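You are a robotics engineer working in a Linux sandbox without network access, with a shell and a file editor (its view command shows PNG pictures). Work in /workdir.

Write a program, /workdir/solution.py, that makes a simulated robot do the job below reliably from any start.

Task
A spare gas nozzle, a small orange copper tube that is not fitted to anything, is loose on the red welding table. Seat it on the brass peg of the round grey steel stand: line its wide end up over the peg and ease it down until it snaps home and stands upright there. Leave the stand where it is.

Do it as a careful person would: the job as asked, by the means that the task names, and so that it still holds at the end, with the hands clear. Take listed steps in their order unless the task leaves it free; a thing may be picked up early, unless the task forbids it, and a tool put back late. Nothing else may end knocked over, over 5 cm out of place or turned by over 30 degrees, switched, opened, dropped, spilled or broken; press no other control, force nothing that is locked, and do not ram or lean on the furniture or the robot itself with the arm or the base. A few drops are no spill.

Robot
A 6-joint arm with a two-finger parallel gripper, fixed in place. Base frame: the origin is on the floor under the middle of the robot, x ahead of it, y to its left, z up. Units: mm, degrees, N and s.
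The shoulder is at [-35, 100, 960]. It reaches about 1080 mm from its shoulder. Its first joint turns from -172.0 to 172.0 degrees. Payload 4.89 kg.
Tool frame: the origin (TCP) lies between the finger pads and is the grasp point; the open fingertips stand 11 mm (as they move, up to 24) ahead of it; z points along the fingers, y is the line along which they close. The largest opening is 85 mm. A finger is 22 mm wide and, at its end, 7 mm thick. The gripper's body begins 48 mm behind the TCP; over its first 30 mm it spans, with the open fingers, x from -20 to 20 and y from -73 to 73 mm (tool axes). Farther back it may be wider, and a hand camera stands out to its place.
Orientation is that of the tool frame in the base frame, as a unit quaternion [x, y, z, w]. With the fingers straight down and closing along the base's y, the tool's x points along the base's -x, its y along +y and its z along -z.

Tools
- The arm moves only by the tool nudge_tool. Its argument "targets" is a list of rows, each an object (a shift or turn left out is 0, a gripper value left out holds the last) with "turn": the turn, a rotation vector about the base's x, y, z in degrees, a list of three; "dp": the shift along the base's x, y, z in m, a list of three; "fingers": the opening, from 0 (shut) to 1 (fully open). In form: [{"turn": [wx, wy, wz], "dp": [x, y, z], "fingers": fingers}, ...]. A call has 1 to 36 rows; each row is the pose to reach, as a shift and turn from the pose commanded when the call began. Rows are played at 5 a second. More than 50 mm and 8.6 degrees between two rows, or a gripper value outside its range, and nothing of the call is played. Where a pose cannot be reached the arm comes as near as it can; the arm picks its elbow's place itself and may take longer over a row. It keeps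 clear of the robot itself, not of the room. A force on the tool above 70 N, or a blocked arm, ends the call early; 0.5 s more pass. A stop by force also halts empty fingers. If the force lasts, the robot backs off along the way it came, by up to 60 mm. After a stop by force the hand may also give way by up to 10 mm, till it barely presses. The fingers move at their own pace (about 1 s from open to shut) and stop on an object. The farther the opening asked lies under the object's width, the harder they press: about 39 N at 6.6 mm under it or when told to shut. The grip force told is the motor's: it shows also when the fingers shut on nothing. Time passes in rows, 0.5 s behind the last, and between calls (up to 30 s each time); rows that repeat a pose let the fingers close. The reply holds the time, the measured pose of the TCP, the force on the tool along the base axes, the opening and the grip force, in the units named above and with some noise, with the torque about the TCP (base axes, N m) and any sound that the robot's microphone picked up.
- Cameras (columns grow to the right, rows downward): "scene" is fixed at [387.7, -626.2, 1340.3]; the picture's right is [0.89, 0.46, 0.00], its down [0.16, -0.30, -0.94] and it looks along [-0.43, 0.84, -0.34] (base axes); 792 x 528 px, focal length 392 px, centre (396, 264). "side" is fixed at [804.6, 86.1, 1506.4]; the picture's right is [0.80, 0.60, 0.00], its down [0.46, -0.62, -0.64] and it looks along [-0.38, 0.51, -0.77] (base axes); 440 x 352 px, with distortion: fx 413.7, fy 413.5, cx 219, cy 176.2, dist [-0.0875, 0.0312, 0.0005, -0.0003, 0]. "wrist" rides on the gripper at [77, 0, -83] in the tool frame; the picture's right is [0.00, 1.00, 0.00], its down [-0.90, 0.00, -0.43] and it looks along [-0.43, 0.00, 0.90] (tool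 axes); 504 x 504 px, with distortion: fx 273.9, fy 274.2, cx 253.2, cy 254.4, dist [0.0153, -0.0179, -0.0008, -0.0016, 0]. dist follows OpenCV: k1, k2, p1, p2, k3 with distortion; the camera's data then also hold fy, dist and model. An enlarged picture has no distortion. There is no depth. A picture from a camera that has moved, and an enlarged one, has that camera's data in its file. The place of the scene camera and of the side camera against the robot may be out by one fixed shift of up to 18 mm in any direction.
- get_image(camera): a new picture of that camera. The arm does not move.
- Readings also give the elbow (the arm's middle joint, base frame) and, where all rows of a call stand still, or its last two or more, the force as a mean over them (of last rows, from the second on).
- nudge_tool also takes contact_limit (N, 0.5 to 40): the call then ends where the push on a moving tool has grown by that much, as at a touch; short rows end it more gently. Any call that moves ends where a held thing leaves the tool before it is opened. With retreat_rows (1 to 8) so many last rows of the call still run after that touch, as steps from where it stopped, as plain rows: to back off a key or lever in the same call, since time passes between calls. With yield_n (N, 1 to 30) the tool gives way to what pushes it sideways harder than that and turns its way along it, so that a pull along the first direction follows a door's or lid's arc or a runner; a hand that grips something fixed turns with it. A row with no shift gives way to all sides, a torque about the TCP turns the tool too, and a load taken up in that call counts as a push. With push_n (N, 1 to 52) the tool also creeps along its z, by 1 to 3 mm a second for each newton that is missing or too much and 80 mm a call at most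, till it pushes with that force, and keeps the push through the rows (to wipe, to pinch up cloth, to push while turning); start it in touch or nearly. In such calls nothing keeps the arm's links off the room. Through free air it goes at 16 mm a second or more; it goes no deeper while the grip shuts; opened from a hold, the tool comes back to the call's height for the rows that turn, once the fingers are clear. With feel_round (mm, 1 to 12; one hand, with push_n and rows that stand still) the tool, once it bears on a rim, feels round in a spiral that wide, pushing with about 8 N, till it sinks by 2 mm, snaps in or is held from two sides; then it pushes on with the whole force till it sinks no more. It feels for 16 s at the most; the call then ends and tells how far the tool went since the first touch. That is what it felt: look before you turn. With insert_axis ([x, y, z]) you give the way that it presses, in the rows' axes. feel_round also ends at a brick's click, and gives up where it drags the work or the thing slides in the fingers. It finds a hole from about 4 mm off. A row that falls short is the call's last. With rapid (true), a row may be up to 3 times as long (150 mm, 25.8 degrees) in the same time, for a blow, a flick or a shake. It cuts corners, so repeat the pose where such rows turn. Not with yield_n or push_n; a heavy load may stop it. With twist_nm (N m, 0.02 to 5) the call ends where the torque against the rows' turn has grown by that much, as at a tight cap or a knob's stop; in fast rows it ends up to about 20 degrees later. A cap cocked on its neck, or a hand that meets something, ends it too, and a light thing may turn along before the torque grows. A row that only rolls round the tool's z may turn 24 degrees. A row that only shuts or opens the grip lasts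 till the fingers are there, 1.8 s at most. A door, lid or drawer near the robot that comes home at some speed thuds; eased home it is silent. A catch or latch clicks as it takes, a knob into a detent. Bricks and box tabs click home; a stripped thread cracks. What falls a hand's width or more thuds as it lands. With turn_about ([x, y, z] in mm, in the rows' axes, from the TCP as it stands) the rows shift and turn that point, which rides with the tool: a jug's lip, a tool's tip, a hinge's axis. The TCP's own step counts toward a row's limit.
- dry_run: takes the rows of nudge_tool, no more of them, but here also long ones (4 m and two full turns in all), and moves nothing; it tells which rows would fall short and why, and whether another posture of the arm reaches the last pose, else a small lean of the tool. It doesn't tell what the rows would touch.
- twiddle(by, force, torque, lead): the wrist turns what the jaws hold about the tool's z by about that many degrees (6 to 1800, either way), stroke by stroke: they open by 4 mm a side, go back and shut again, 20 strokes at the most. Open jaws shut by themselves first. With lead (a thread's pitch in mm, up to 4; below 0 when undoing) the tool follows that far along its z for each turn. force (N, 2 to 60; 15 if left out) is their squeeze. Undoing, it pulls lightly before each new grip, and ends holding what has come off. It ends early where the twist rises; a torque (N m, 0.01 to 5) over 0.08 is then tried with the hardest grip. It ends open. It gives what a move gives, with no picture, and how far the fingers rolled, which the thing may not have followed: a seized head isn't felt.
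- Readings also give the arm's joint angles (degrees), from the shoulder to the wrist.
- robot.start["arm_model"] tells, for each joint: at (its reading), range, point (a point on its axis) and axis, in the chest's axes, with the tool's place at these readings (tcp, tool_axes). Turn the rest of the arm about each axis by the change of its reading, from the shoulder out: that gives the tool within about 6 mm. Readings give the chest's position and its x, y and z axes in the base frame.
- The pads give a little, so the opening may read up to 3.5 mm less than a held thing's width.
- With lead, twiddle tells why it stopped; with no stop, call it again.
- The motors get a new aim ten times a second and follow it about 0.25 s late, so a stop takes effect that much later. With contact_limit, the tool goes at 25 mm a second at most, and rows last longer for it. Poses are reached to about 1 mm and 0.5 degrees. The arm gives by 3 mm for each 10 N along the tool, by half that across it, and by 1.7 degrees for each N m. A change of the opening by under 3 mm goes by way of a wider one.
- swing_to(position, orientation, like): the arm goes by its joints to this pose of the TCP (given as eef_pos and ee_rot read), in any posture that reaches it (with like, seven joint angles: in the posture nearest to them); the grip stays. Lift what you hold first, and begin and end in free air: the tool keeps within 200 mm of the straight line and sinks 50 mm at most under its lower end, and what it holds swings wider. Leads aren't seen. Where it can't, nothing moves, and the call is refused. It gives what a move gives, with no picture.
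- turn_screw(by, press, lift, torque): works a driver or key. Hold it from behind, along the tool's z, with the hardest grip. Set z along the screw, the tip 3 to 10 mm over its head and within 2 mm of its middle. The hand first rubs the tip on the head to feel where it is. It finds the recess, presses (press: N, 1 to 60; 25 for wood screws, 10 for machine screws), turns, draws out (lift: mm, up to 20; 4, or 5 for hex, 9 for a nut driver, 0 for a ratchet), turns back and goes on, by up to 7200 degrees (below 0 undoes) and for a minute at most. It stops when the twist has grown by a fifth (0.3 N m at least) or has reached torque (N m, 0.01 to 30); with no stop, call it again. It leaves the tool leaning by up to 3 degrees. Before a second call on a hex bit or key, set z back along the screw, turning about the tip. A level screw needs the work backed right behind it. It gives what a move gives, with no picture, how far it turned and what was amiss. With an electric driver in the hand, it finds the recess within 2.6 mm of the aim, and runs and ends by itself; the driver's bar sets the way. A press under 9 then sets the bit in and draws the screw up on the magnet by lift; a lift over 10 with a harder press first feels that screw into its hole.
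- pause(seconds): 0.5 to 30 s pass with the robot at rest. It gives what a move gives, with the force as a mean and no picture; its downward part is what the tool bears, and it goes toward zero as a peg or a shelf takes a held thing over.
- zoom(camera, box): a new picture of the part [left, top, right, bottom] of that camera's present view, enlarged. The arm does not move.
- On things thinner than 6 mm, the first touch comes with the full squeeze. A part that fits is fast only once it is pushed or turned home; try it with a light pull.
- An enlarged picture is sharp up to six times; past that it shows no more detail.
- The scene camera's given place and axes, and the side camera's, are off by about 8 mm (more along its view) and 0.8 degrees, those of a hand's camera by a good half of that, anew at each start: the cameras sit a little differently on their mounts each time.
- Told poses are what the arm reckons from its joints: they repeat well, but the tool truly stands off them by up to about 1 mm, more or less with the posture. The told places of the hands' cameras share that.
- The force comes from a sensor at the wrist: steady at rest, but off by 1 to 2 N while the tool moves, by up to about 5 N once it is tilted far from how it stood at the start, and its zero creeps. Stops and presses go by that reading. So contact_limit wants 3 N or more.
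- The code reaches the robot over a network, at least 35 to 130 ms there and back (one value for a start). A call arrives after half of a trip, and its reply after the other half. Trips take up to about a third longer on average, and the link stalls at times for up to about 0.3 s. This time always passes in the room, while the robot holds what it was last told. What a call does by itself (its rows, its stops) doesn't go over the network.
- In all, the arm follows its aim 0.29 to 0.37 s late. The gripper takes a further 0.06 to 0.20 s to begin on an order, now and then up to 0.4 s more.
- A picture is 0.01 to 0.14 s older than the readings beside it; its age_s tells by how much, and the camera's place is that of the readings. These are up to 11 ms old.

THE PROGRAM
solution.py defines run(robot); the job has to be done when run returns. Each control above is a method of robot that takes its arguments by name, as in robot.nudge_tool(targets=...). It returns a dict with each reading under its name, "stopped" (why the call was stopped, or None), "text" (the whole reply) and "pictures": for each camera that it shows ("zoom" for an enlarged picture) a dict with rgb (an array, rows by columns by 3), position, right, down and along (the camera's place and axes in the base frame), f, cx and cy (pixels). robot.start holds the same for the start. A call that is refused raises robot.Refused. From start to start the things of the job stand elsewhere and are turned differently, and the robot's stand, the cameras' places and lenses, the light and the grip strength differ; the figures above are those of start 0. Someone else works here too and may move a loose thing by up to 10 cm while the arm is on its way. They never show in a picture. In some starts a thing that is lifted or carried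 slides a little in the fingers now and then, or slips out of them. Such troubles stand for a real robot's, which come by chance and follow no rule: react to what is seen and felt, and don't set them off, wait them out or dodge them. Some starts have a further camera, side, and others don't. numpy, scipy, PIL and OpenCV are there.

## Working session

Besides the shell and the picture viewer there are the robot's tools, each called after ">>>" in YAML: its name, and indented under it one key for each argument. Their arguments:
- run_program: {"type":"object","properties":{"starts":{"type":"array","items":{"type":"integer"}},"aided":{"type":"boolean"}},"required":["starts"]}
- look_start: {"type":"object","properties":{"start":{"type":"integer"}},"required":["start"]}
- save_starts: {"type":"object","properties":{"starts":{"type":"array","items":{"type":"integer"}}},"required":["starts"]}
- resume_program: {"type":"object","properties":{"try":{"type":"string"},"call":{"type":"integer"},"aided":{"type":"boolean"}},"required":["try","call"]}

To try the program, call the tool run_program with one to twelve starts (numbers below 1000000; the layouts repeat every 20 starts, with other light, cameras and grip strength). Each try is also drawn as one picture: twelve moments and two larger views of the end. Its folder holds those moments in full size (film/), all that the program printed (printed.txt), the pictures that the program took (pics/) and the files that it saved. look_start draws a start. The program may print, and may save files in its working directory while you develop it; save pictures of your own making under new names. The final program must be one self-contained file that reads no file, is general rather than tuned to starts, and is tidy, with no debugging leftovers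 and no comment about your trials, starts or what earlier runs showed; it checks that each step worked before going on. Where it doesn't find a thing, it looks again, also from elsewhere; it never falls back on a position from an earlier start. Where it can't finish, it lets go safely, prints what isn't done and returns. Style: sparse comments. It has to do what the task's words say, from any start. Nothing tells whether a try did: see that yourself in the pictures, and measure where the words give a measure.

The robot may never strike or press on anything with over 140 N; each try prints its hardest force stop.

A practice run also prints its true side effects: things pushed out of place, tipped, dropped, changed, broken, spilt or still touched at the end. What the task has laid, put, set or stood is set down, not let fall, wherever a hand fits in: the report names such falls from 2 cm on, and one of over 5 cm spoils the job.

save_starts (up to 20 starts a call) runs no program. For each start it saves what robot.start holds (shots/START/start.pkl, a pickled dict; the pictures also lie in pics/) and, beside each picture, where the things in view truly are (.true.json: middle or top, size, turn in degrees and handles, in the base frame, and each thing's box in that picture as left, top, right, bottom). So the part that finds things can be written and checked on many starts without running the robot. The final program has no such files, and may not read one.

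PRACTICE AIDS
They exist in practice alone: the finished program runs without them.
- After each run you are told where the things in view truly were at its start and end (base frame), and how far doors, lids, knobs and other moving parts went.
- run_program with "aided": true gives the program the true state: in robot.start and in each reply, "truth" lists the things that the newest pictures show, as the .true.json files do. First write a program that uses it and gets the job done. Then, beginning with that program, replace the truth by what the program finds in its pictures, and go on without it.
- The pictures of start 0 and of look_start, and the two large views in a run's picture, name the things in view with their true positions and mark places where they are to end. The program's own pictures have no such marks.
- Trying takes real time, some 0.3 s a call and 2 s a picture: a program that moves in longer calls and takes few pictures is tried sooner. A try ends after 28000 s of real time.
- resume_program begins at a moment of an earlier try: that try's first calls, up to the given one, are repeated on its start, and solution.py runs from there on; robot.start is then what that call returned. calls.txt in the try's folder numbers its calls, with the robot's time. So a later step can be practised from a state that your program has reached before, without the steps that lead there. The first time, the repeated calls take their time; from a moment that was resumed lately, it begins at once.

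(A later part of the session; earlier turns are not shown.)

View /workdir/m2.png

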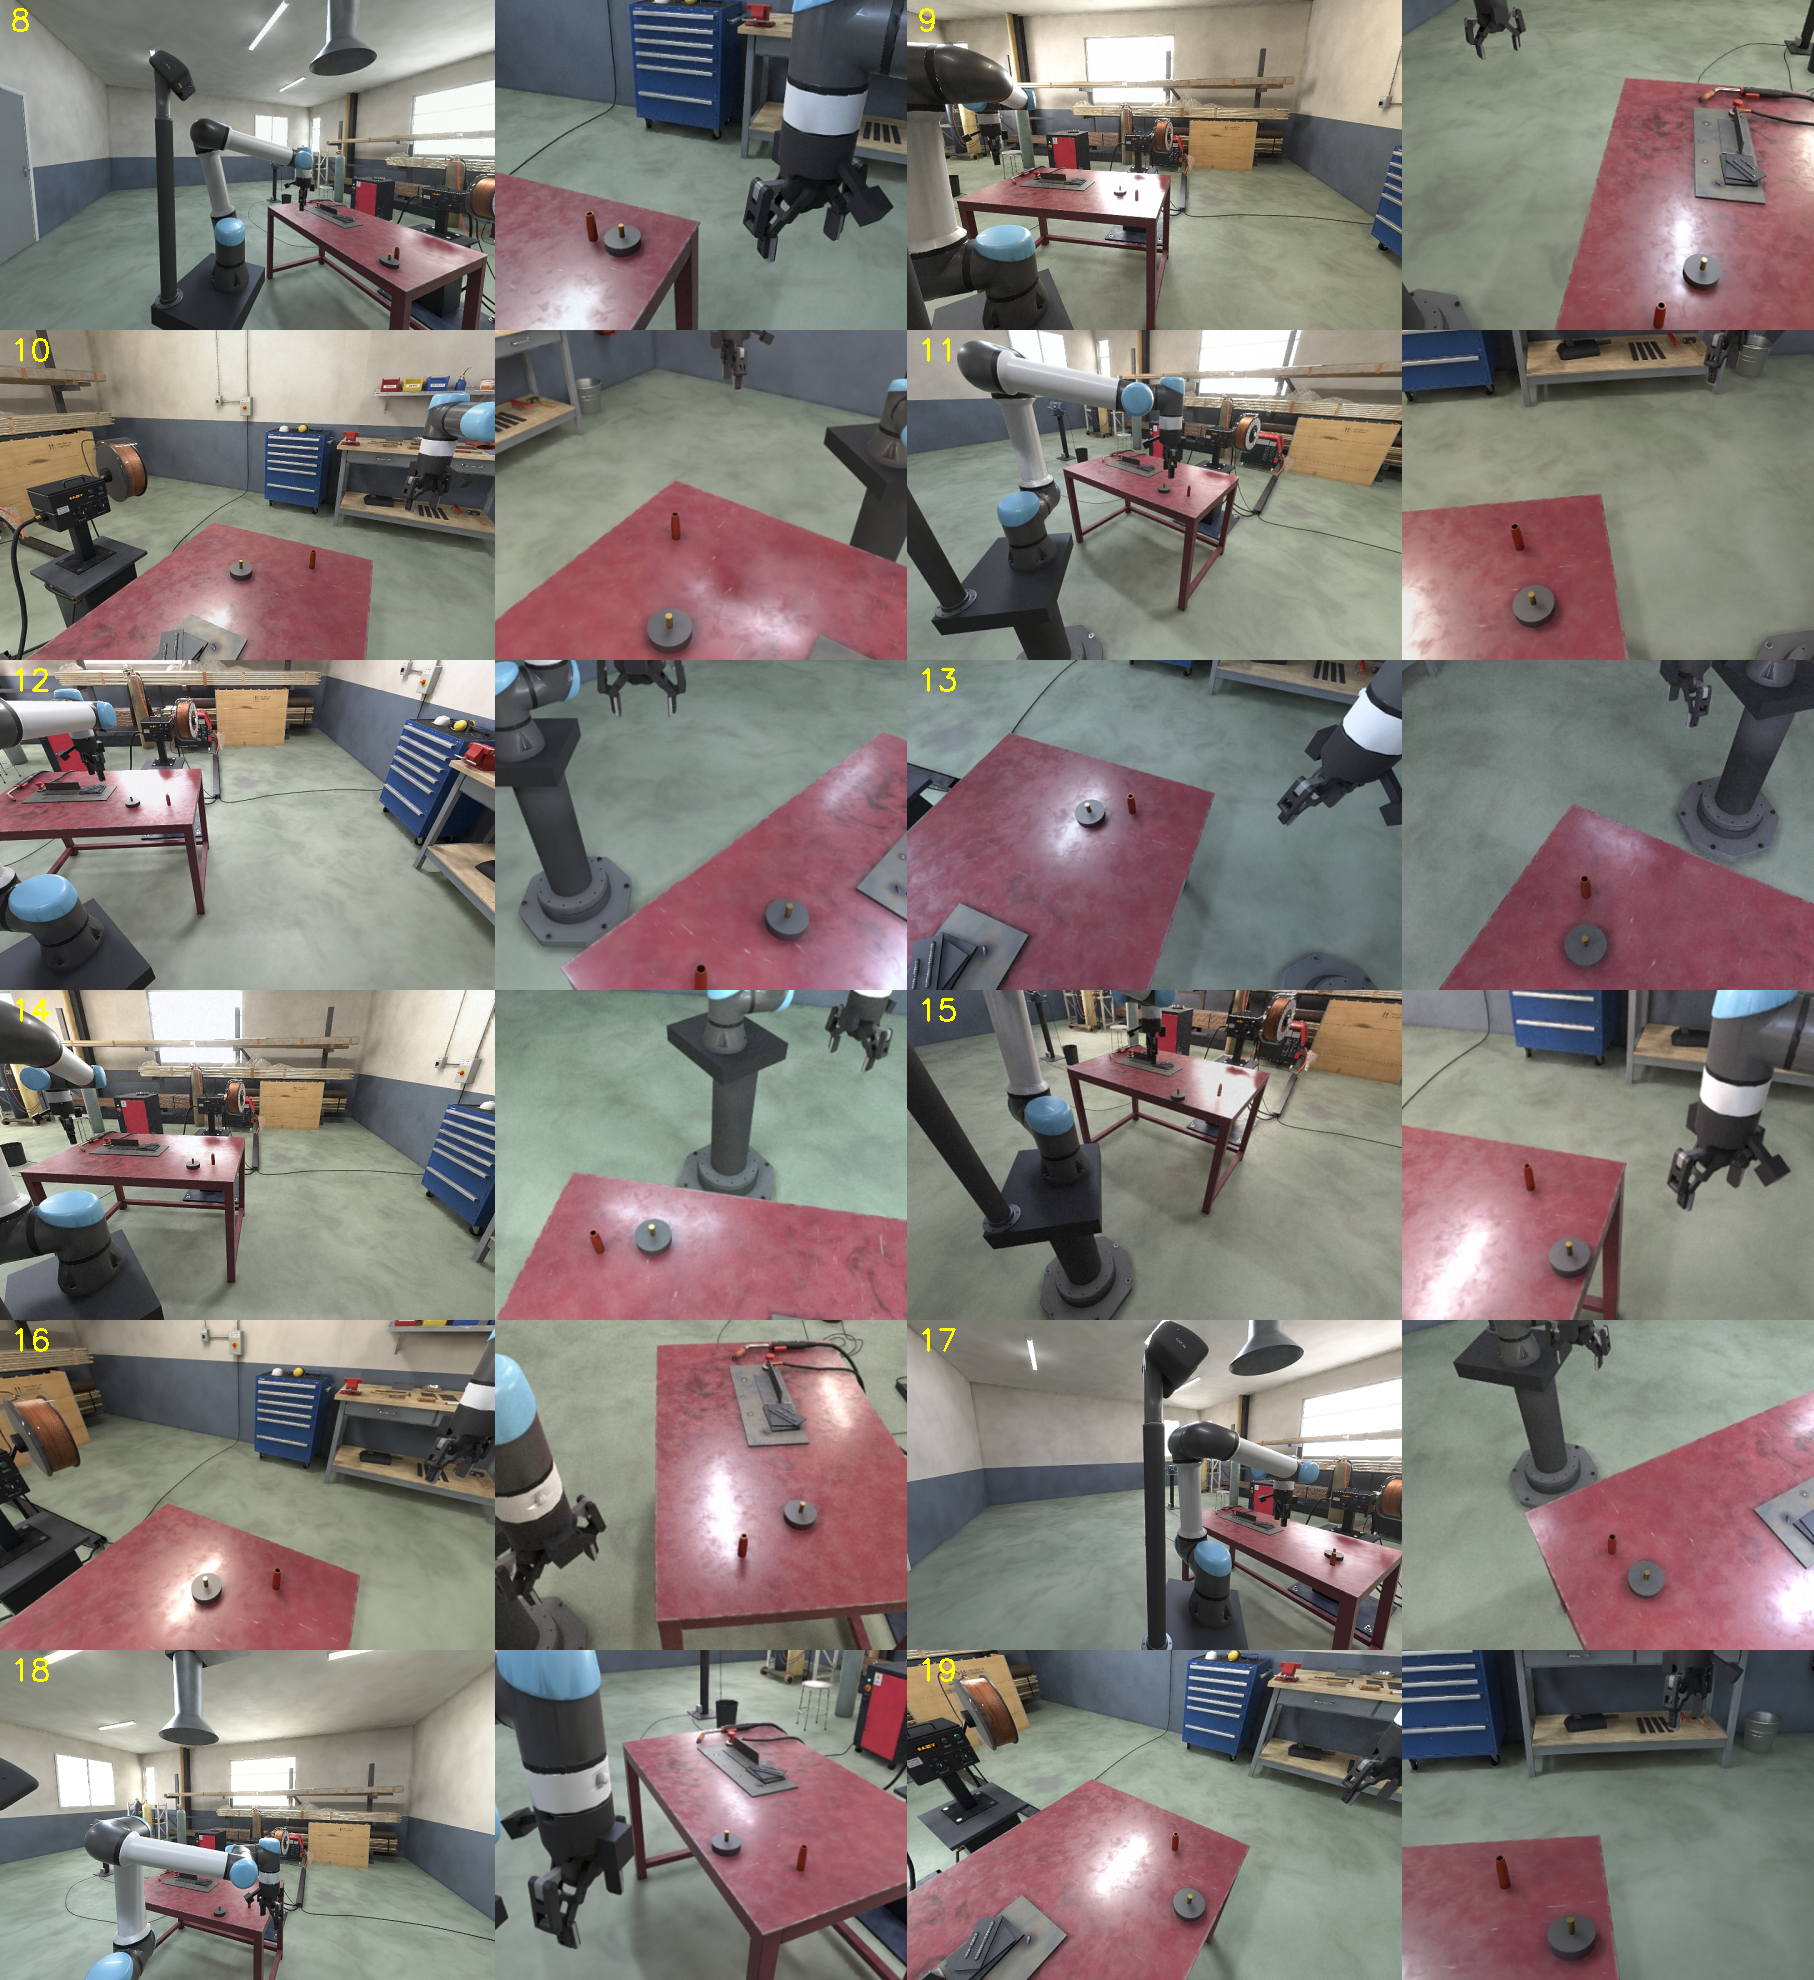

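```bash
cd /workdir; mkdir -p dev; cat > dev/motion.py <<'EOF'
import numpy as np, pickle
from scipy.spatial.transform import Rotation as Rot
DOWN = Rot.from_quat([0, 1, 0, 0])
def yawed(a, tilt=0): return Rot.from_euler('z', a, degrees=True) * Rot.from_euler('y', tilt, degrees=True) * DOWN
class Arm:
    def __init__(s, robot):
        s.r = robot; s.last = robot.start; s.log=[]
    @property
    def pos(s): return np.array(s.last['eef_pos'], float)
    @property
    def rot(s): return Rot.from_quat(s.last['ee_rot'])
    def move(s, p, R=None, fingers=None, step=40, hold=1, **kw):
        R = s.rot if R is None else R
        d = np.array(p, float) - s.pos; w = (R * s.rot.inv()).as_rotvec(degrees=True)
        n = int(max(1, np.ceil(np.linalg.norm(d) / step), np.ceil(np.linalg.norm(w) / 7.5)))
        rows = [dict(dp=list(d * min(i + 1, n) / n / 1000), turn=list(w * min(i + 1, n) / n)) for i in range(n + hold)]
        if fingers is not None:
            for r in rows: r['fingers'] = fingers
        s.last = s.r.nudge_tool(targets=rows, **kw)
        return s.last
    def snap(s, tag, rep):
        s.log.append((tag, rep)); return rep
    def zoom(s, tag, X, size):
        c = s.cam
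        d = np.array(X) - c['position']; z = d @ c['along']
        u = c['cx'] + c['f'] * (d @ c['right']) / z; v = c['cy'] + c['f'] * (d @ c['down']) / z
        h = size / 2
        u = np.clip(u, h, 504 - h); v = np.clip(v, h, 504 - h)
        return s.snap(tag, s.r.zoom(camera='wrist', box=[int(u - h), int(v - h), int(u - h) + size, int(v - h) + size]))
    def look(s, tag):
        rep = s.snap(tag, s.r.get_image(camera='wrist')); s.cam = rep['pictures']['wrist']; return rep
    def save(s): pickle.dump(s.log, open('log.pkl', 'wb'))
EOF
cat dev/motion.py > solution.py; cat >> solution.py <<'EOF'
def run(robot):
    a = Arm(robot)
    T = {t['name']: t for t in robot.start['truth']}
    print(T)
    S = np.array(T['nozzle stand']['centre']); N = np.array(T['new gas nozzle']['centre'])
    r = a.move([S[0], S[1], 900], yawed(30)); print(r['text'], list(r), list(r['pictures']))
    for yaw in (30, 90, -30):
        a.move([S[0], S[1], 860], yawed(yaw))
        r = a.look('stand'); print(r['text'], list(r))
        r = a.zoom('standz', S, 160); print(r['text'], list(r), {k: v for k, v in r['pictures']['zoom'].items() if k != 'rgb'})
    a.move([S[0], S[1], 900], yawed(30, -40))
    a.move(np.array([S[0], S[1], 790]) - 90 * yawed(30, -40).apply([0, 0, 1]), yawed(30, -40))
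    a.look('stand'); a.zoom('standz', S + [0, 0, 10], 84)
    a.move([N[0], N[1], 900], yawed(30))
    a.move(np.array([N[0], N[1], 790]) - 100 * yawed(30, -40).apply([0, 0, 1]), yawed(30, -40))
    a.look('noz'); a.zoom('nozz', N, 120)
    a.move([N[0], N[1], 900], yawed(30))
    a.move([N[0], N[1], 860], yawed(30))
    a.look('noz'); a.zoom('nozz', N, 140)
    a.save()
EOF
```

```text
(no output)
```

>>> run_program:
  starts: [13]
  aided: true

```text
start 13: the program ran to its end; ended at 18 s after 22 calls; force stops 0; side effects: none; picture: runs/002_start13/film.png
truly, at the start (base frame, mm): nozzle stand middle [845.0, 640.0, 777.0], turned 142.0 degrees; new gas nozzle middle [813.0, 530.0, 785.0], turned -45.0 degrees
truly, at the end (base frame, mm): nozzle stand middle [845.0, 640.0, 777.0], turned 142.0 degrees; new gas nozzle middle [813.0, 530.0, 785.0], turned -45.0 degrees
{'nozzle stand': {'name': 'nozzle stand', 'centre': [845.0, 640.0, 777.0], 'size': [80.0, 80.0, 54.0], 'yaw': 142.0, 'tilt': 0, 'foot_top_z': [750.0, 804.0]}, 'new gas nozzle': {'name': 'new gas nozzle', 'centre': [813.0, 530.0, 785.0], 'size': [21.0, 20.0, 70.0], 'yaw': -45.0, 'tilt': 0, 'foot_top_z': [750.0, 820.0]}}
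clock: 2.9
eef_pos: [768.0, 558.2, 924.1]
ee_rot: [-0.198, 0.98, 0.002, 0.001]
wrist_force: [-0.1, -0.3, 0.3]
wrist_torque: [0.03, -0.03, 0.02]
gripper_width: 85.3
grip_force: 0.1
joint angles: [29.6, 74.1, 0.0, 2.7, 77.1, 89.8, 6.8]
elbow: [411.9, 207.9, 1076.0]
out of reach, approached as far as the arm can: row 10 (row 10: joint 3 at its end (1 is at the shoulder); short by 38.0 mm and 2.0 degrees)
joints allow a turn about the tool's z of: [160.0, -180.0]
chest position: [-0.2, 0.0, 959.9]
chest axes: [[1.0, 0.0, 0.0], [0.0, 1.0, 0.0], [0.0, 0.0, 1.0]] ['stopped', 'text', 'clock', 'eef_pos', 'ee_rot', 'wrist_force', 'wrist_torque', 'gripper_width', 'grip_force', 'joint angles', 'elbow', 'out of reach, approached as far as the arm can', "joints allow a turn about the tool's z of", 'chest position', 'chest axes', 'truth', 'pictures'] []
taken ['stopped', 'text', 'taken', 'truth', 'pictures']
3.15 times; it has an f, cx and cy of its own ['stopped', 'text', '3.15 times; it has an f, cx and cy of its own', 'truth', 'pictures'] {'position': array([ 698.6,  528.2, 1004.5]), 'right': array([-0.388 ,  0.9216,  0.0035]), 'down': array([0.8302, 0.3479, 0.4356]), 'along': array([ 0.4002,  0.172 , -0.9001]), 'f': 862.6, 'cx': 113.8, 'cy': 67.6, 'age_s': 0.123}
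taken ['stopped', 'text', 'taken', 'truth', 'pictures']
3.15 times; it has an f, cx and cy of its own ['stopped', 'text', '3.15 times; it has an f, cx and cy of its own', 'truth', 'pictures'] {'position': array([ 699.6,  527.9, 1002.1]), 'right': array([-0.4156,  0.9095, -0.0014]), 'down': array([0.816 , 0.3735, 0.4412]), 'along': array([ 0.4018,  0.1822, -0.8974]), 'f': 862.6, 'cx': 123.2, 'cy': 64.4, 'age_s': 0.092}
taken ['stopped', 'text', 'taken', 'truth', 'pictures']
3.15 times; it has an f, cx and cy of its own ['stopped', 'text', '3.15 times; it has an f, cx and cy of its own', 'truth', 'pictures'] {'position': array([ 700.6,  529.4, 1000.4]), 'right': array([-0.3996,  0.9167,  0.0044]), 'down': array([0.8214, 0.3559, 0.4458]), 'along': array([ 0.407 ,  0.1817, -0.8951]), 'f': 862.6, 'cx': 120.1, 'cy': 73.8, 'age_s': 0.118}
```

```bash
cd /workdir; ls -R runs/002_start13 | head -60; cat runs/002_start13/calls.txt | cut -c1-200; cat > dev/kin.py <<'EOF'
import numpy as np, pickle
from scipy.spatial.transform import Rotation as Rot
from scipy.optimize import least_squares
d=pickle.load(open('/workdir/shots/0/start.pkl','rb')); M=d['arm_model']; C=np.array(d['chest position'])
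def fk(q):
    R=Rot.identity(); t=np.zeros(3); pts=[]
    for i in range(7):
        a=np.array(M['axis'][i]); p=np.array(M['point'][i])
        pts.append(R.apply(p)+t+C)
        r=Rot.from_rotvec(a*np.radians(q[i]-M['at'][i]))
        t=R.apply(p-r.apply(p))+t; R=R*r
    return R.apply(M['tcp'])+t+C, R*Rot.from_matrix(np.array(M['tool_axes']).T), np.array(pts)
def ik(p,R,q0):
    def f(q):
        a,b,_=fk(q); return np.r_[a-p,(b*R.inv()).as_rotvec()*300,(q[2])]
    s=least_squares(f,q0); return s.x,np.abs(s.fun).max()
def pose(az,tilt):
    return Rot.from_euler('z',az+180,degrees=True)*Rot.from_euler('y',tilt,degrees=True)*Rot.from_quat([0,1,0,0])
if __name__=='__main__':
    np.set_printoptions(precision=1,suppress=True,linewidth=150)
    print(pose(0,43).as_matrix())
    for P in ([845,640,850],[845,640,810],[845,640,950],[900,640,850],[512,509,810],[742,177,800],[436,818,850]):
        az=np.degrees(np.arctan2(P[1],P[0]-60))
        for off in (-35,-25,0,10,15,25):
            q,e=ik(np.array(P),pose(az+off,43),[az-8,40,0,60,140,90,180]); print(P,off,q,round(e,2))
EOF
python3 dev/kin.py
```

```text
runs/002_start13:
calls.txt
film
film.png
log.pkl
pics
printed.txt
solution.py

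runs/002_start13/film:
00_0s.png
01_0s.png
02_5s.png
03_5s.png
04_5s.png
05_10s.png
06_10s.png
07_16s.png
08_16s.png
09_16s.png
10_18s.png
11_18s.png

runs/002_start13/pics:
000_scene.json
000_scene.png
000_side.json
000_side.png
000_wrist.json
000_wrist.png
003_wrist.json
003_wrist.png
004_zoom.json
004_zoom.png
007_wrist.json
007_wrist.png
008_zoom.json
008_zoom.png
010_wrist.json
010_wrist.png
011_zoom.json
011_zoom.png
014_wrist.json
014_wrist.png
015_zoom.json
015_zoom.png
019_wrist.json
019_wrist.png
020_zoom.json
020_zoom.png
024_wrist.json
024_wrist.png
025_zoom.json
025_zoom.png
1 2.9 s nudge_tool
2 3.9 s nudge_tool
3 4.0 s get_image
4 4.1 s zoom
5 5.0 s nudge_tool
6 5.1 s get_image
7 5.2 s zoom
8 6.2 s nudge_tool
9 6.3 s get_image
10 6.4 s zoom
11 8.5 s nudge_tool
12 9.9 s nudge_tool
13 10.0 s get_image
14 10.1 s zoom
15 12.1 s nudge_tool
16 14.2 s nudge_tool
17 14.3 s get_image
18 14.4 s zoom
19 16.4 s nudge_tool
20 17.3 s nudge_tool
21 17.4 s get_image
22 17.5 s zoom
[[ 0.7 -0.   0.7]
 [-0.  -1.  -0. ]
 [ 0.7  0.  -0.7]]
[845, 640, 850] -35 [ 36.6  76.5   0.   27.4 142.1 111.5 204.9] 0.0
[845, 640, 850] -25 [ 34.9  73.3   0.   34.6 149.  104.  195.5] 0.0
[845, 640, 850] 0 [ 30.1  70.1   0.   41.8 154.5  83.8 173.3] 0.0
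[845, 640, 850] 10 [ 28.2  70.1  -0.   41.3 152.5  75.9 164.3] 0.0
[845, 640, 850] 15 [ 27.3  70.4   0.   40.4 150.6  72.  159.7] 0.0
[845, 640, 850] 25 [ 25.7  71.7   0.   37.  144.8  64.9 149.8] 0.0
[845, 640, 810] -35 [ 36.6  79.6   0.   26.9 144.7 111.5 204.9] 0.0
[845, 640, 810] -25 [ 34.9  76.5  -0.   34.1 151.7 104.  195.5] 0.0
[845, 640, 810] 0 [ 30.1  73.3  -0.   41.3 157.2  83.8 173.3] 0.0
[845, 640, 810] 10 [ 28.2  73.3   0.   40.9 155.3  75.9 164.3] 0.0
[845, 640, 810] 15 [ 27.3  73.6  -0.   40.  153.4  72.  159.7] 0.0
[845, 640, 810] 25 [ 25.7  74.7   0.   36.8 147.6  64.9 149.8] 0.0
[845, 640, 950] -35 [ 36.6  71.5  -0.   22.9 132.6 111.5 204.9] 0.0
[845, 640, 950] -25 [ 34.9  67.6  -0.   31.3 140.  104.  195.5] 0.0
[845, 640, 950] 0 [ 30.1  63.8   0.   39.1 145.6  83.8 173.3] 0.0
[845, 640, 950] 10 [ 28.2  64.   -0.   38.5 143.6  75.9 164.3] 0.0
[845, 640, 950] 15 [ 27.3  64.4   0.   37.5 141.6  72.  159.7] 0.0
[845, 640, 950] 25 [ 25.7  66.    0.   33.6 135.7  64.9 149.8] 0.0
[900, 640, 850] -35 [ 34.5  89.9   0.    0.  129.5 110.5 204.3] 12.13
[900, 640, 850] -25 [ 33.1  90.   -0.    0.  131.5 103.8 195.4] 4.21
[900, 640, 850] 0 [ 28.7  81.5   0.   17.8 142.   84.1 173.7] 0.0
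[900, 640, 850] 10 [ 26.9  81.9   0.   16.6 139.7  76.2 164.8] 0.0
[900, 640, 850] 15 [ 26.   83.    0.   14.2 137.1  72.4 160.1] 0.0
[900, 640, 850] 25 [ 24.4  89.5   0.    0.  126.   65.3 150.4] 1.07
[512, 509, 810] -35 [ 44.3  42.1   0.  111.5 192.3 110.5 203.6] 0.0
[512, 509, 810] -25 [ 41.4  41.6  -0.  114.1 197.2 102.2 193.4] 0.0
[512, 509, 810] 0 [ 33.4  40.5  -0.  117.4 199.9  79.8 168.9] 0.0
[512, 509, 810] 10 [ 30.3  40.   -0.  117.4 196.8  71.3 158.7] 0.0
[512, 509, 810] 15 [ 28.9  39.8   0.  117.1 194.4  67.3 153.3] 0.0
[512, 509, 810] 25 [ 26.4  39.3   0.  115.8 187.6  60.1 141.9] 0.0
[742, 177, 800] -35 [ 10.6  44.9  -0.  107.2 190.8 110.6 203.7] 0.0
[742, 177, 800] -25 [  7.9  44.4   0.  109.8 195.7 102.4 193.6] 0.0
[742, 177, 800] 0 [  0.2  43.3  -0.  113.1 198.5  80.3 169.4] 0.0
[742, 177, 800] 10 [ -2.8  42.9  -0.  113.1 195.6  71.8 159.3] 0.0
[742, 177, 800] 15 [ -4.1  42.7  -0.  112.8 193.3  67.8 154. ] 0.0
[742, 177, 800] 25 [ -6.5  42.3   0.  111.5 186.7  60.6 142.8] 0.0
[436, 818, 850] -35 [ 62.4  57.5   0.   67.2 163.  111.2 204.6] 0.0
[436, 818, 850] -25 [ 60.4  56.2   0.   70.7 168.1 103.6 195. ] 0.0
[436, 818, 850] 0 [ 54.8  54.4   0.   74.8 171.8  82.9 172.3] 0.0
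[436, 818, 850] 10 [ 52.6  54.3   0.   74.6 169.6  74.8 163. ] 0.0
[436, 818, 850] 15 [ 51.6  54.4   0.   74.1 167.8  70.9 158.2] 0.0
[436, 818, 850] 25 [ 49.8  54.8   0.   72.2 162.3  63.7 148. ] 0.0
```

View /workdir/runs/002_start13/film.png

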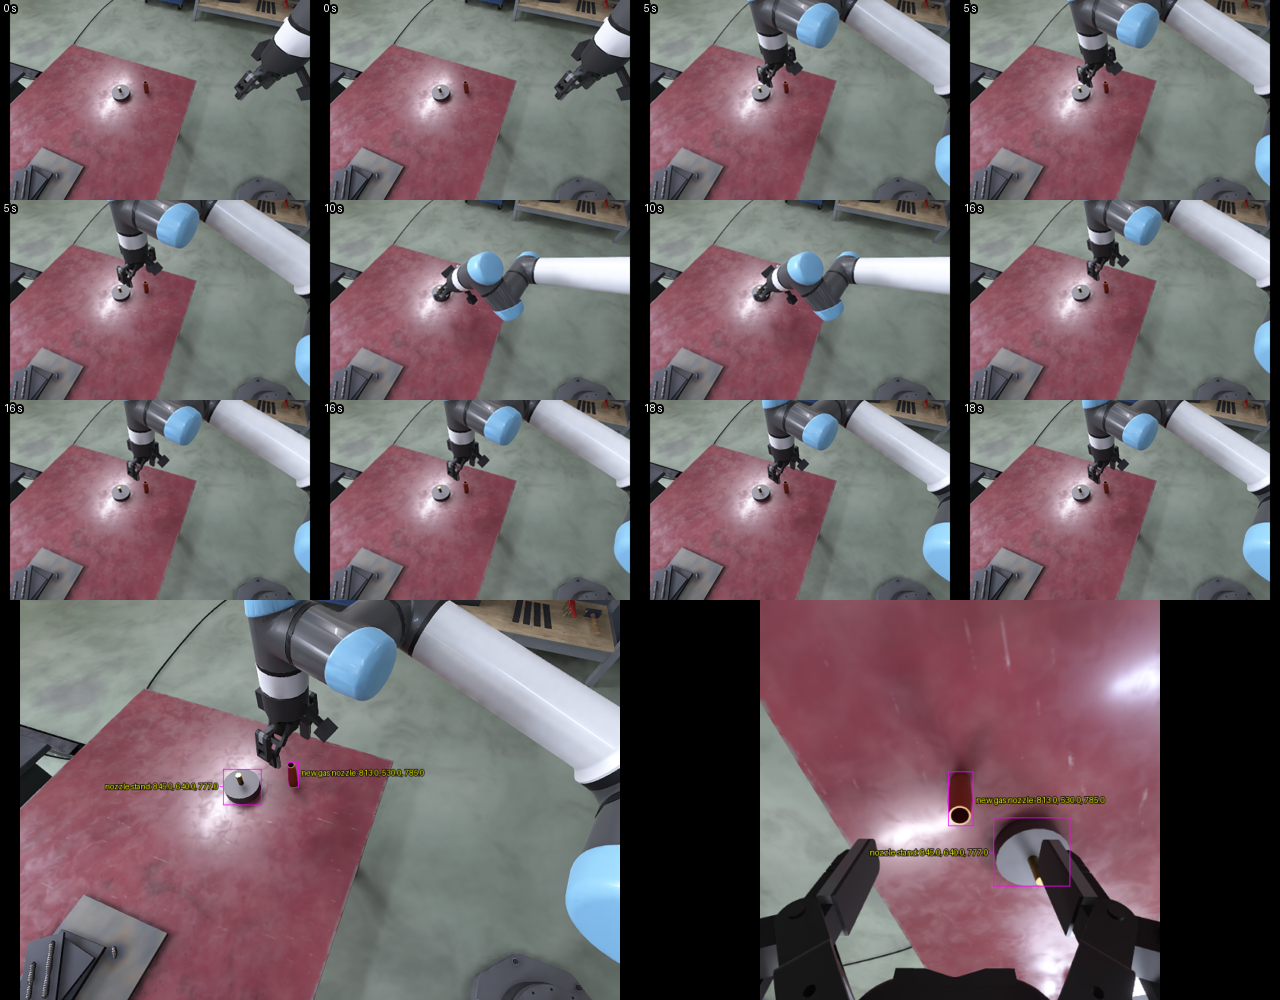

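```bash
cd /workdir; cat >> dev/motion.py <<'EOF'
def pose(az, tilt):
    return Rot.from_euler('z', az + 180, degrees=True) * Rot.from_euler('y', tilt, degrees=True) * DOWN
def azim(P): return np.degrees(np.arctan2(P[1], P[0] - 60))
def turn_to(a, P, az, tilt):
    # roll the short way through the side the last joint allows
    a.move(a.pos, pose(az + 90, 0))
    a.move(P, pose(az, tilt))
EOF
cat dev/motion.py > solution.py; cat >> solution.py <<'EOF'
def run(robot):
    a = Arm(robot)
    T = {t['name']: t for t in robot.start['truth']}
    S = np.array(T['nozzle stand']['centre']); N = np.array(T['new gas nozzle']['centre'])
    az = azim(N) + 15
    turn_to(a, [N[0], N[1], 950], az, 43); print(a.last['text'])
    a.look('survey')
    a.move([S[0], S[1], 880], pose(azim(S) + 15, 43)); print(a.last['text'])
    a.look('stand'); a.zoom('standz', S, 140); a.zoom('standz', S + [0, 0, 27], 84)
    R = pose(azim(S) + 15, 75)
    a.move(S + [0, 0, 90] - 60 * R.apply([0, 0, 1]), R); print(a.last['text'])
    a.look('stand'); a.zoom('standz', S, 140)
    a.move(N + [0, 0, 100] - 60 * R.apply([0, 0, 1]), R); print(a.last['text'])
    a.look('noz'); a.zoom('nozz', N, 120)
    R = pose(az, 43)
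    a.move([N[0], N[1], 880], R)
    a.look('noz'); a.zoom('nozz', N, 84)
    a.move([N[0], N[1], 797], R, fingers=0.6, step=20)
    a.look('noz'); a.zoom('nozz', N, 84)
    a.move(a.pos, R, fingers=0.0, hold=3); print(a.last['text'])
    a.look('held'); a.zoom('heldz', N, 84)
    a.move([N[0], N[1], 870], R); print(a.last['text'])
    a.look('held'); a.zoom('heldz', a.pos, 84)
    a.move([S[0], S[1], 870], pose(azim(S) + 15, 43)); print(a.last['text'])
    a.move([S[0], S[1], 857], pose(azim(S) + 15, 43)); print(a.last['text'])
    a.look('over'); a.zoom('overz', a.pos, 84); a.zoom('overz', a.pos, 180)
    a.save()
EOF
cat > dev/mont.py <<'EOF'
import sys,pickle,numpy as np,cv2
def mont(ims,cols,out,size=504):
    ims=[cv2.resize(np.ascontiguousarray(i),(size,size),interpolation=cv2.INTER_AREA) for i in ims]
    while len(ims)%cols: ims.append(np.zeros_like(ims[0]))
    cv2.imwrite(out,np.vstack([np.hstack(ims[i:i+cols]) for i in range(0,len(ims),cols)])[:,:,::-1])
if __name__=='__main__':
    L=pickle.load(open(sys.argv[1]+'/log.pkl','rb'))
    ims=[]
    for k,(t,r) in enumerate(L):
        for c,p in r['pictures'].items():
            im=p['rgb'].copy(); cv2.putText(im,f'{k} {t}',(5,20),0,.7,(255,255,0),2); ims.append(im)
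    if len(sys.argv)>2: ims=[ims[int(i)] for i in sys.argv[2].split(',')]
    mont(ims,4,'v.png',450)
EOF
```

```text
(no output)
```

>>> run_program:
  starts: [13]
  aided: true

```text
start 13: the program ran to its end; ended at 23 s after 30 calls; force stops 0; side effects: nozzle stand/cap is still touched; picture: runs/003_start13/film.png
truly, at the start (base frame, mm): nozzle stand middle [845.0, 640.0, 777.0], turned 142.0 degrees; new gas nozzle middle [813.0, 530.0, 785.0], turned -45.0 degrees
truly, at the end (base frame, mm): nozzle stand middle [845.0, 640.0, 777.0], turned 142.0 degrees; new gas nozzle middle [845.0, 641.0, 845.0], turned -41.0 degrees
st_torque: [-0.04, -0.18, 0.15]
gripper_width: 85.3
grip_force: 0.1
joint angles: [22.7, 69.6, 0.0, 61.5, 203.6, 59.3, 170.9]
elbow: [424.9, 159.9, 1108.0]
joints allow a turn about the tool's z of: [0.0, -340.0]
chest position: [-0.2, 0.0, 959.9]
chest axes: [[1.0, 0.0, 0.0], [0.0, 1.0, 0.0], [0.0, 0.0, 1.0]]
clock: 11.9
eef_pos: [778.8, 483.6, 900.8]
ee_rot: [0.705, 0.362, 0.542, -0.278]
wrist_force: [-1.0, -2.0, 0.4]
wrist_torque: [-0.03, -0.17, 0.15]
gripper_width: 85.3
grip_force: 0.1
joint angles: [14.9, 59.2, 0.0, 82.9, 213.2, 52.2, 168.0]
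elbow: [410.9, 101.0, 1178.1]
joints allow a turn about the tool's z of: [0.0, -340.0]
chest position: [-0.2, 0.0, 959.9]
chest axes: [[1.0, -0.0001, 0.0], [0.0001, 1.0, 0.0], [0.0, 0.0, 1.0]]
clock: 18.1
eef_pos: [813.7, 529.9, 796.8]
ee_rot: [0.842, 0.396, 0.331, -0.155]
wrist_force: [-1.6, -1.3, 0.1]
mean force: [-1.36, -1.13, 0.08]
wrist_torque: [0.08, -0.26, 0.07]
gripper_width: 20.5
grip_force: 34.9
joint angles: [21.8, 61.6, 0.0, 68.4, 169.2, 71.1, 158.3]
elbow: [404.1, 144.8, 1162.0]
joints allow a turn about the tool's z of: [10.0, -330.0]
chest position: [-0.2, 0.0, 959.9]
chest axes: [[1.0, 0.0, 0.0], [0.0, 1.0, 0.0], [0.0, 0.0, 1.0]]
clock: 19.7
eef_pos: [812.6, 530.5, 869.9]
ee_rot: [0.844, 0.391, 0.333, -0.154]
wrist_force: [-1.4, -1.6, -0.7]
wrist_torque: [0.13, -0.27, 0.1]
gripper_width: 20.5
grip_force: 34.2
joint angles: [21.9, 55.1, 0.0, 69.0, 163.6, 71.5, 158.9]
elbow: [381.0, 137.0, 1202.8]
joints allow a turn about the tool's z of: [10.0, -330.0]
chest position: [-0.2, 0.0, 959.9]
chest axes: [[1.0, 0.0, 0.0], [0.0, 1.0, 0.0], [0.0, 0.0, 1.0]]
clock: 21.6
eef_pos: [844.9, 639.5, 869.8]
ee_rot: [0.828, 0.425, 0.325, -0.167]
wrist_force: [-1.3, -1.5, -0.3]
wrist_torque: [0.09, -0.24, 0.1]
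gripper_width: 20.5
grip_force: 34.8
joint angles: [27.3, 69.0, 0.0, 40.3, 148.9, 71.9, 159.4]
elbow: [409.1, 187.9, 1113.0]
joints allow a turn about the tool's z of: [10.0, -330.0]
chest position: [-0.2, 0.0, 959.9]
chest axes: [[1.0, 0.0001, 0.0], [-0.0001, 1.0, 0.0], [0.0, 0.0, 1.0]]
clock: 22.7
eef_pos: [845.0, 640.4, 857.1]
ee_rot: [0.828, 0.425, 0.325, -0.167]
wrist_force: [-1.3, -0.7, -0.2]
wrist_torque: [-0.01, -0.22, 0.04]
gripper_width: 20.5
grip_force: 35.4
joint angles: [27.3, 70.0, 0.0, 40.1, 149.8, 72.0, 159.5]
elbow: [411.9, 189.0, 1105.1]
joints allow a turn about the tool's z of: [10.0, -330.0]
chest position: [-0.2, 0.0, 959.9]
chest axes: [[1.0, 0.0, 0.0], [0.0, 1.0, 0.0], [0.0, 0.0, 1.0]]
```

```bash
cd /workdir; python3 dev/mont.py runs/003_start13 0,1,2,3,5,7,9,11,14,15,17,18
```

```text
(no output)
```

View /workdir/v.png

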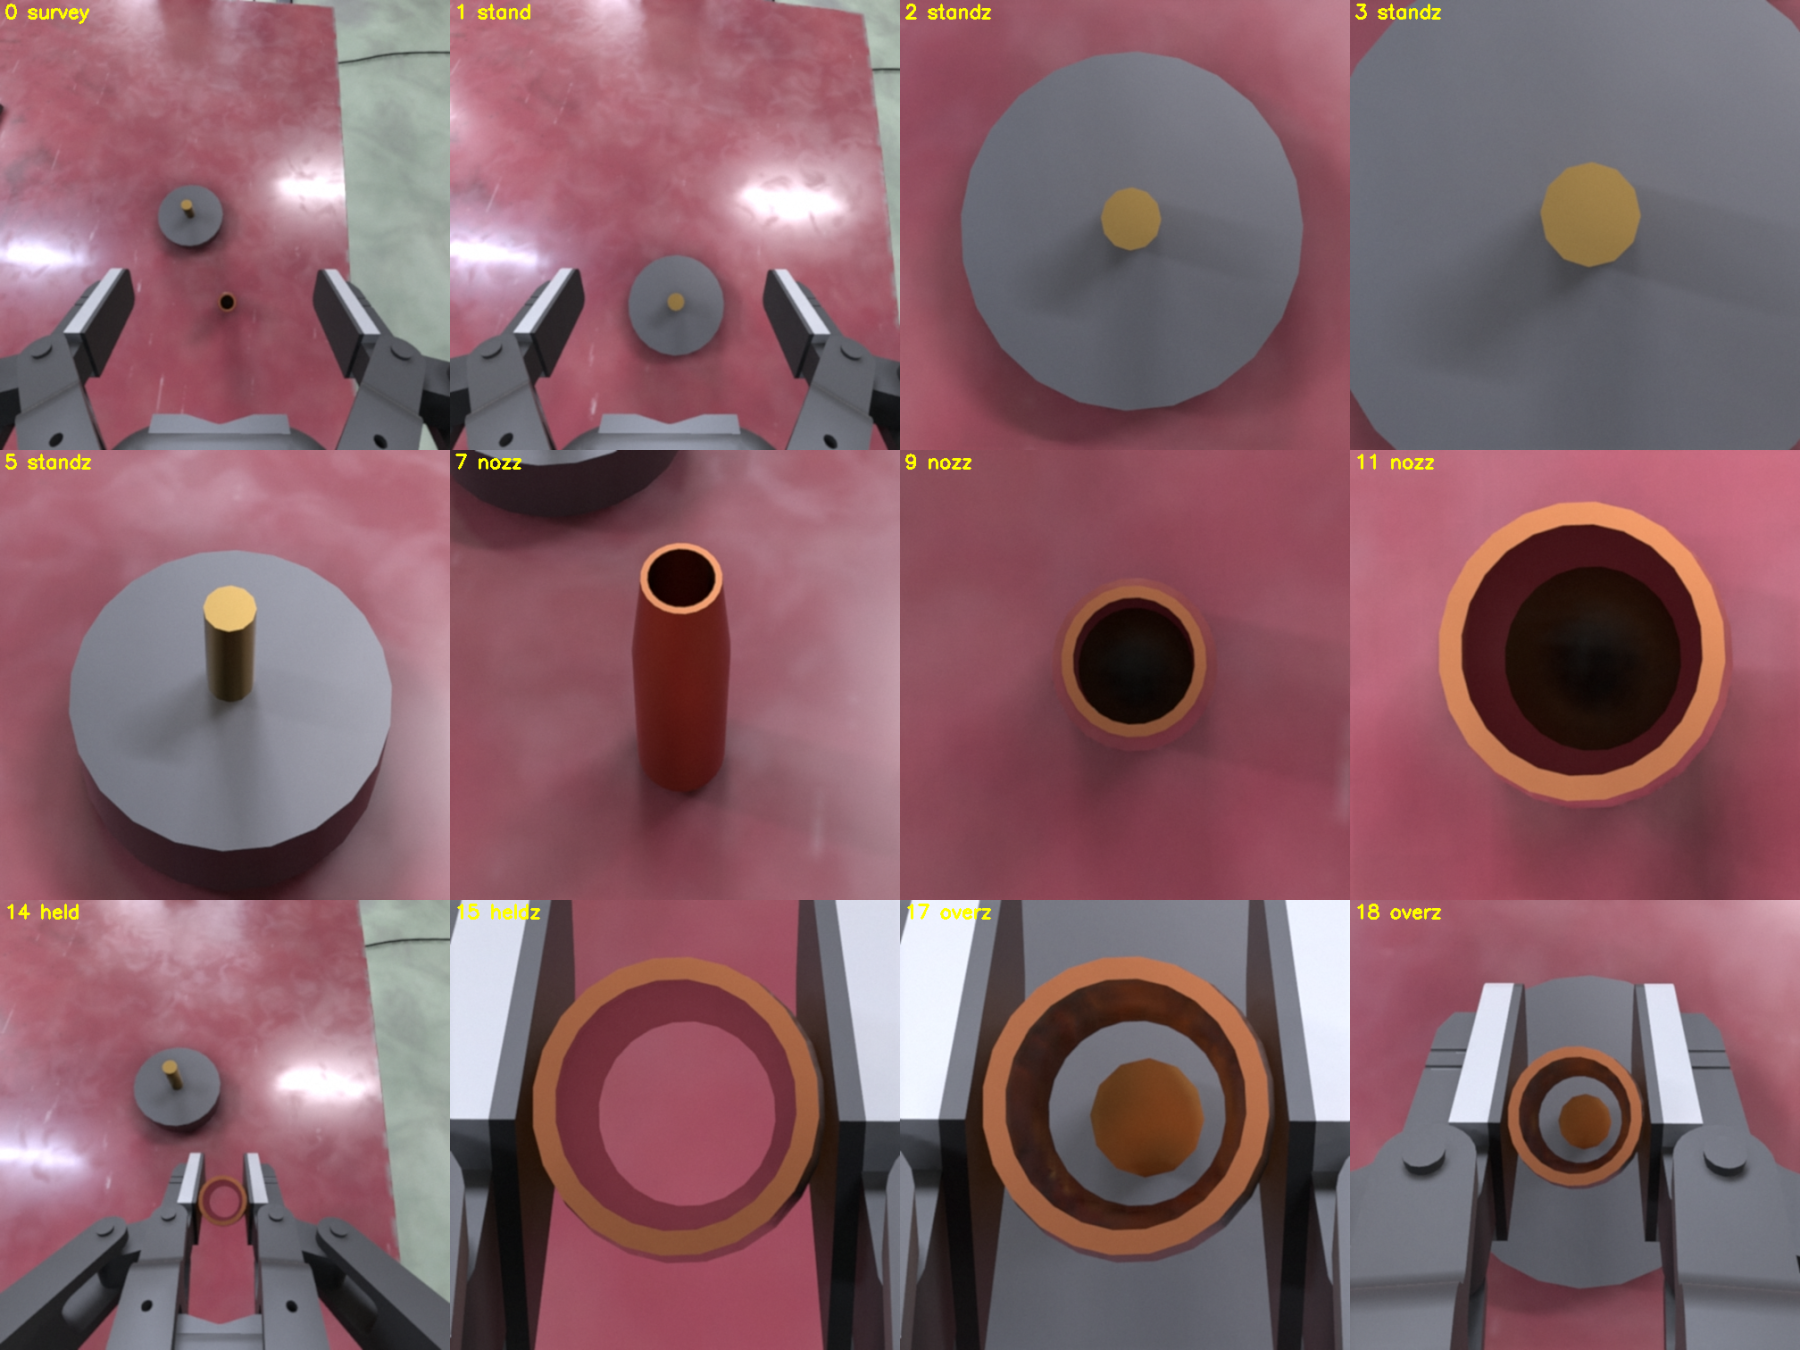

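```bash
cd /workdir; cat dev/motion.py > solution.py; cat >> solution.py <<'EOF'
def brief(r):
    print({k: v for k, v in r.items() if k not in ('text','pictures','truth','joint angles','elbow','chest position','chest axes','ee_rot',"joints allow a turn about the tool's z of")}, [t['centre'] for t in r.get('truth', [])])
def run(robot):
    a = Arm(robot)
    brief(robot.start)
    a.look('over')
    for i in range(26):
        r = a.last = robot.nudge_tool(targets=[dict(dp=[0, 0, -0.002])] * 3)
        print(r['eef_pos'], r.get('mean force'), r['wrist_torque'], r['stopped'], [l for l in r['text'].split('\n') if 'sound' in l or 'click' in l or 'hear' in l])
        if i % 5 == 0: a.look('in'); a.zoom('inz', a.pos, 84)
        if r['mean force'][2] > 30: break
    brief(r)
    a.look('in'); a.zoom('inz', a.pos, 84)
    a.last = robot.nudge_tool(targets=[dict(fingers=0.6)] * 3); brief(a.last)
    a.look('in'); a.zoom('inz', a.pos, 84)
    a.move(a.pos - 80 * a.rot.apply([0, 0, 1]))
    a.look('in'); a.zoom('inz', [845,640,800], 140)
    a.save()
EOF
```

```text
(no output)
```

>>> resume_program:
  try: "003_start13"
  call: 27
  aided: true

```text
start 13: the program ran to its end; ended at 64 s after 47 calls; force stops 0; side effects: none; picture: runs/004_start13/film.png
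truly, at the start (base frame, mm): nozzle stand middle [845.0, 640.0, 777.0], turned 142.0 degrees; new gas nozzle middle [813.0, 530.0, 785.0], turned -45.0 degrees
truly, at the end (base frame, mm): nozzle stand middle [845.0, 641.0, 777.0], turned 142.0 degrees; new gas nozzle middle [845.0, 641.0, 808.0], turned -41.0 degrees
021, -0.0021], [-0.0021, 1.0, 0.0018], [0.0021, 0.0018, -1.0]]}} [[845.0, 640.0, 777.0], [845.0, 641.0, 845.0]]
[845.0, 640.4, 855.7] [-1.52, -0.89, -0.41] [0.03, -0.29, 0.03] None []
[845.1, 640.4, 853.5] [-1.6, -1.15, -0.42] [0.08, -0.25, 0.09] None []
[845.3, 640.5, 851.3] [-1.38, -1.0, -0.27] [0.04, -0.24, 0.06] None []
[845.1, 640.3, 848.8] [-1.32, -0.89, 1.27] [0.02, -0.23, 0.04] None []
[845.1, 640.5, 847.0] [-1.2, -1.05, -0.51] [0.08, -0.26, 0.06] None []
[845.2, 640.6, 844.7] [-1.13, -1.07, -0.49] [0.01, -0.23, 0.07] None []
[845.4, 640.4, 843.6] [-1.08, -0.89, -0.42] [0.02, -0.25, 0.07] None []
[845.3, 640.4, 841.5] [-1.2, -0.95, -0.42] [0.06, -0.22, 0.09] None []
[845.5, 640.3, 839.8] [-0.95, -1.43, 0.69] [0.01, -0.28, 0.06] None []
[845.5, 640.1, 838.1] [-0.79, -1.12, 2.04] [0.03, -0.27, 0.06] None []
[845.5, 640.3, 835.5] [-0.63, -0.93, 1.09] [0.08, -0.24, 0.1] None []
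[845.5, 640.2, 833.4] [-0.93, -0.93, 1.21] [0.07, -0.27, 0.06] None []
[845.3, 640.2, 832.5] [-0.96, -0.71, 2.17] [0.11, -0.3, 0.07] None []
[845.2, 639.9, 831.2] [-1.11, -0.73, 4.35] [0.06, -0.23, 0.07] None []
[845.1, 639.9, 830.4] [-1.46, -0.66, 5.89] [0.06, -0.27, 0.04] None []
[845.4, 640.2, 827.5] [-1.1, -0.73, 4.82] [0.07, -0.27, 0.06] None []
[845.4, 640.2, 825.9] [-1.11, -0.91, 4.79] [0.08, -0.25, 0.07] None []
[845.4, 640.0, 824.2] [-1.18, -0.84, 4.62] [0.07, -0.22, 0.09] None []
[845.5, 639.9, 822.0] [-1.46, -1.14, 4.57] [0.11, -0.26, 0.08] None []
[845.3, 640.0, 819.7] [-1.43, -0.75, 4.63] [0.05, -0.29, 0.01] None ['heard: snap']
[845.2, 640.0, 819.7] [-1.65, -0.72, 6.37] [0.03, -0.26, 0.02] None []
[845.2, 639.9, 819.6] [-1.86, -0.83, 9.23] [0.1, -0.26, 0.03] None []
[845.2, 639.9, 819.6] [-2.18, -0.9, 12.13] [0.05, -0.21, 0.02] None []
[845.2, 639.9, 819.6] [-2.38, -1.0, 15.05] [0.07, -0.18, 0.04] None []
[845.2, 639.8, 819.6] [-2.6, -1.01, 17.85] [0.05, -0.1, 0.08] None []
[845.2, 639.8, 819.6] [-2.82, -1.16, 20.68] [0.08, -0.12, 0.06] None []
{'stopped': None, 'clock': 58.9, 'eef_pos': [845.2, 639.8, 819.6], 'wrist_force': [-2.9, -1.4, 20.6], 'mean force': [-2.82, -1.16, 20.68], 'wrist_torque': [0.08, -0.12, 0.06], 'gripper_width': 20.5, 'grip_force': 34.5} [[845.0, 641.0, 777.0], [845.0, 641.0, 808.0]]
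{'stopped': None, 'clock': 61.9, 'eef_pos': [845.2, 639.8, 819.7], 'wrist_force': [-1.4, -0.7, -0.2], 'mean force': [-1.25, -0.82, 0.01], 'wrist_torque': [0.04, -0.26, 0.03], 'gripper_width': 51.5, 'grip_force': 0.0} [[845.0, 641.0, 777.0], [845.0, 641.0, 808.0]]
```

```bash
cd /workdir; python3 dev/mont.py runs/004_start13 2,4,6,8,10,14,16,18
```

```text
(no output)
```

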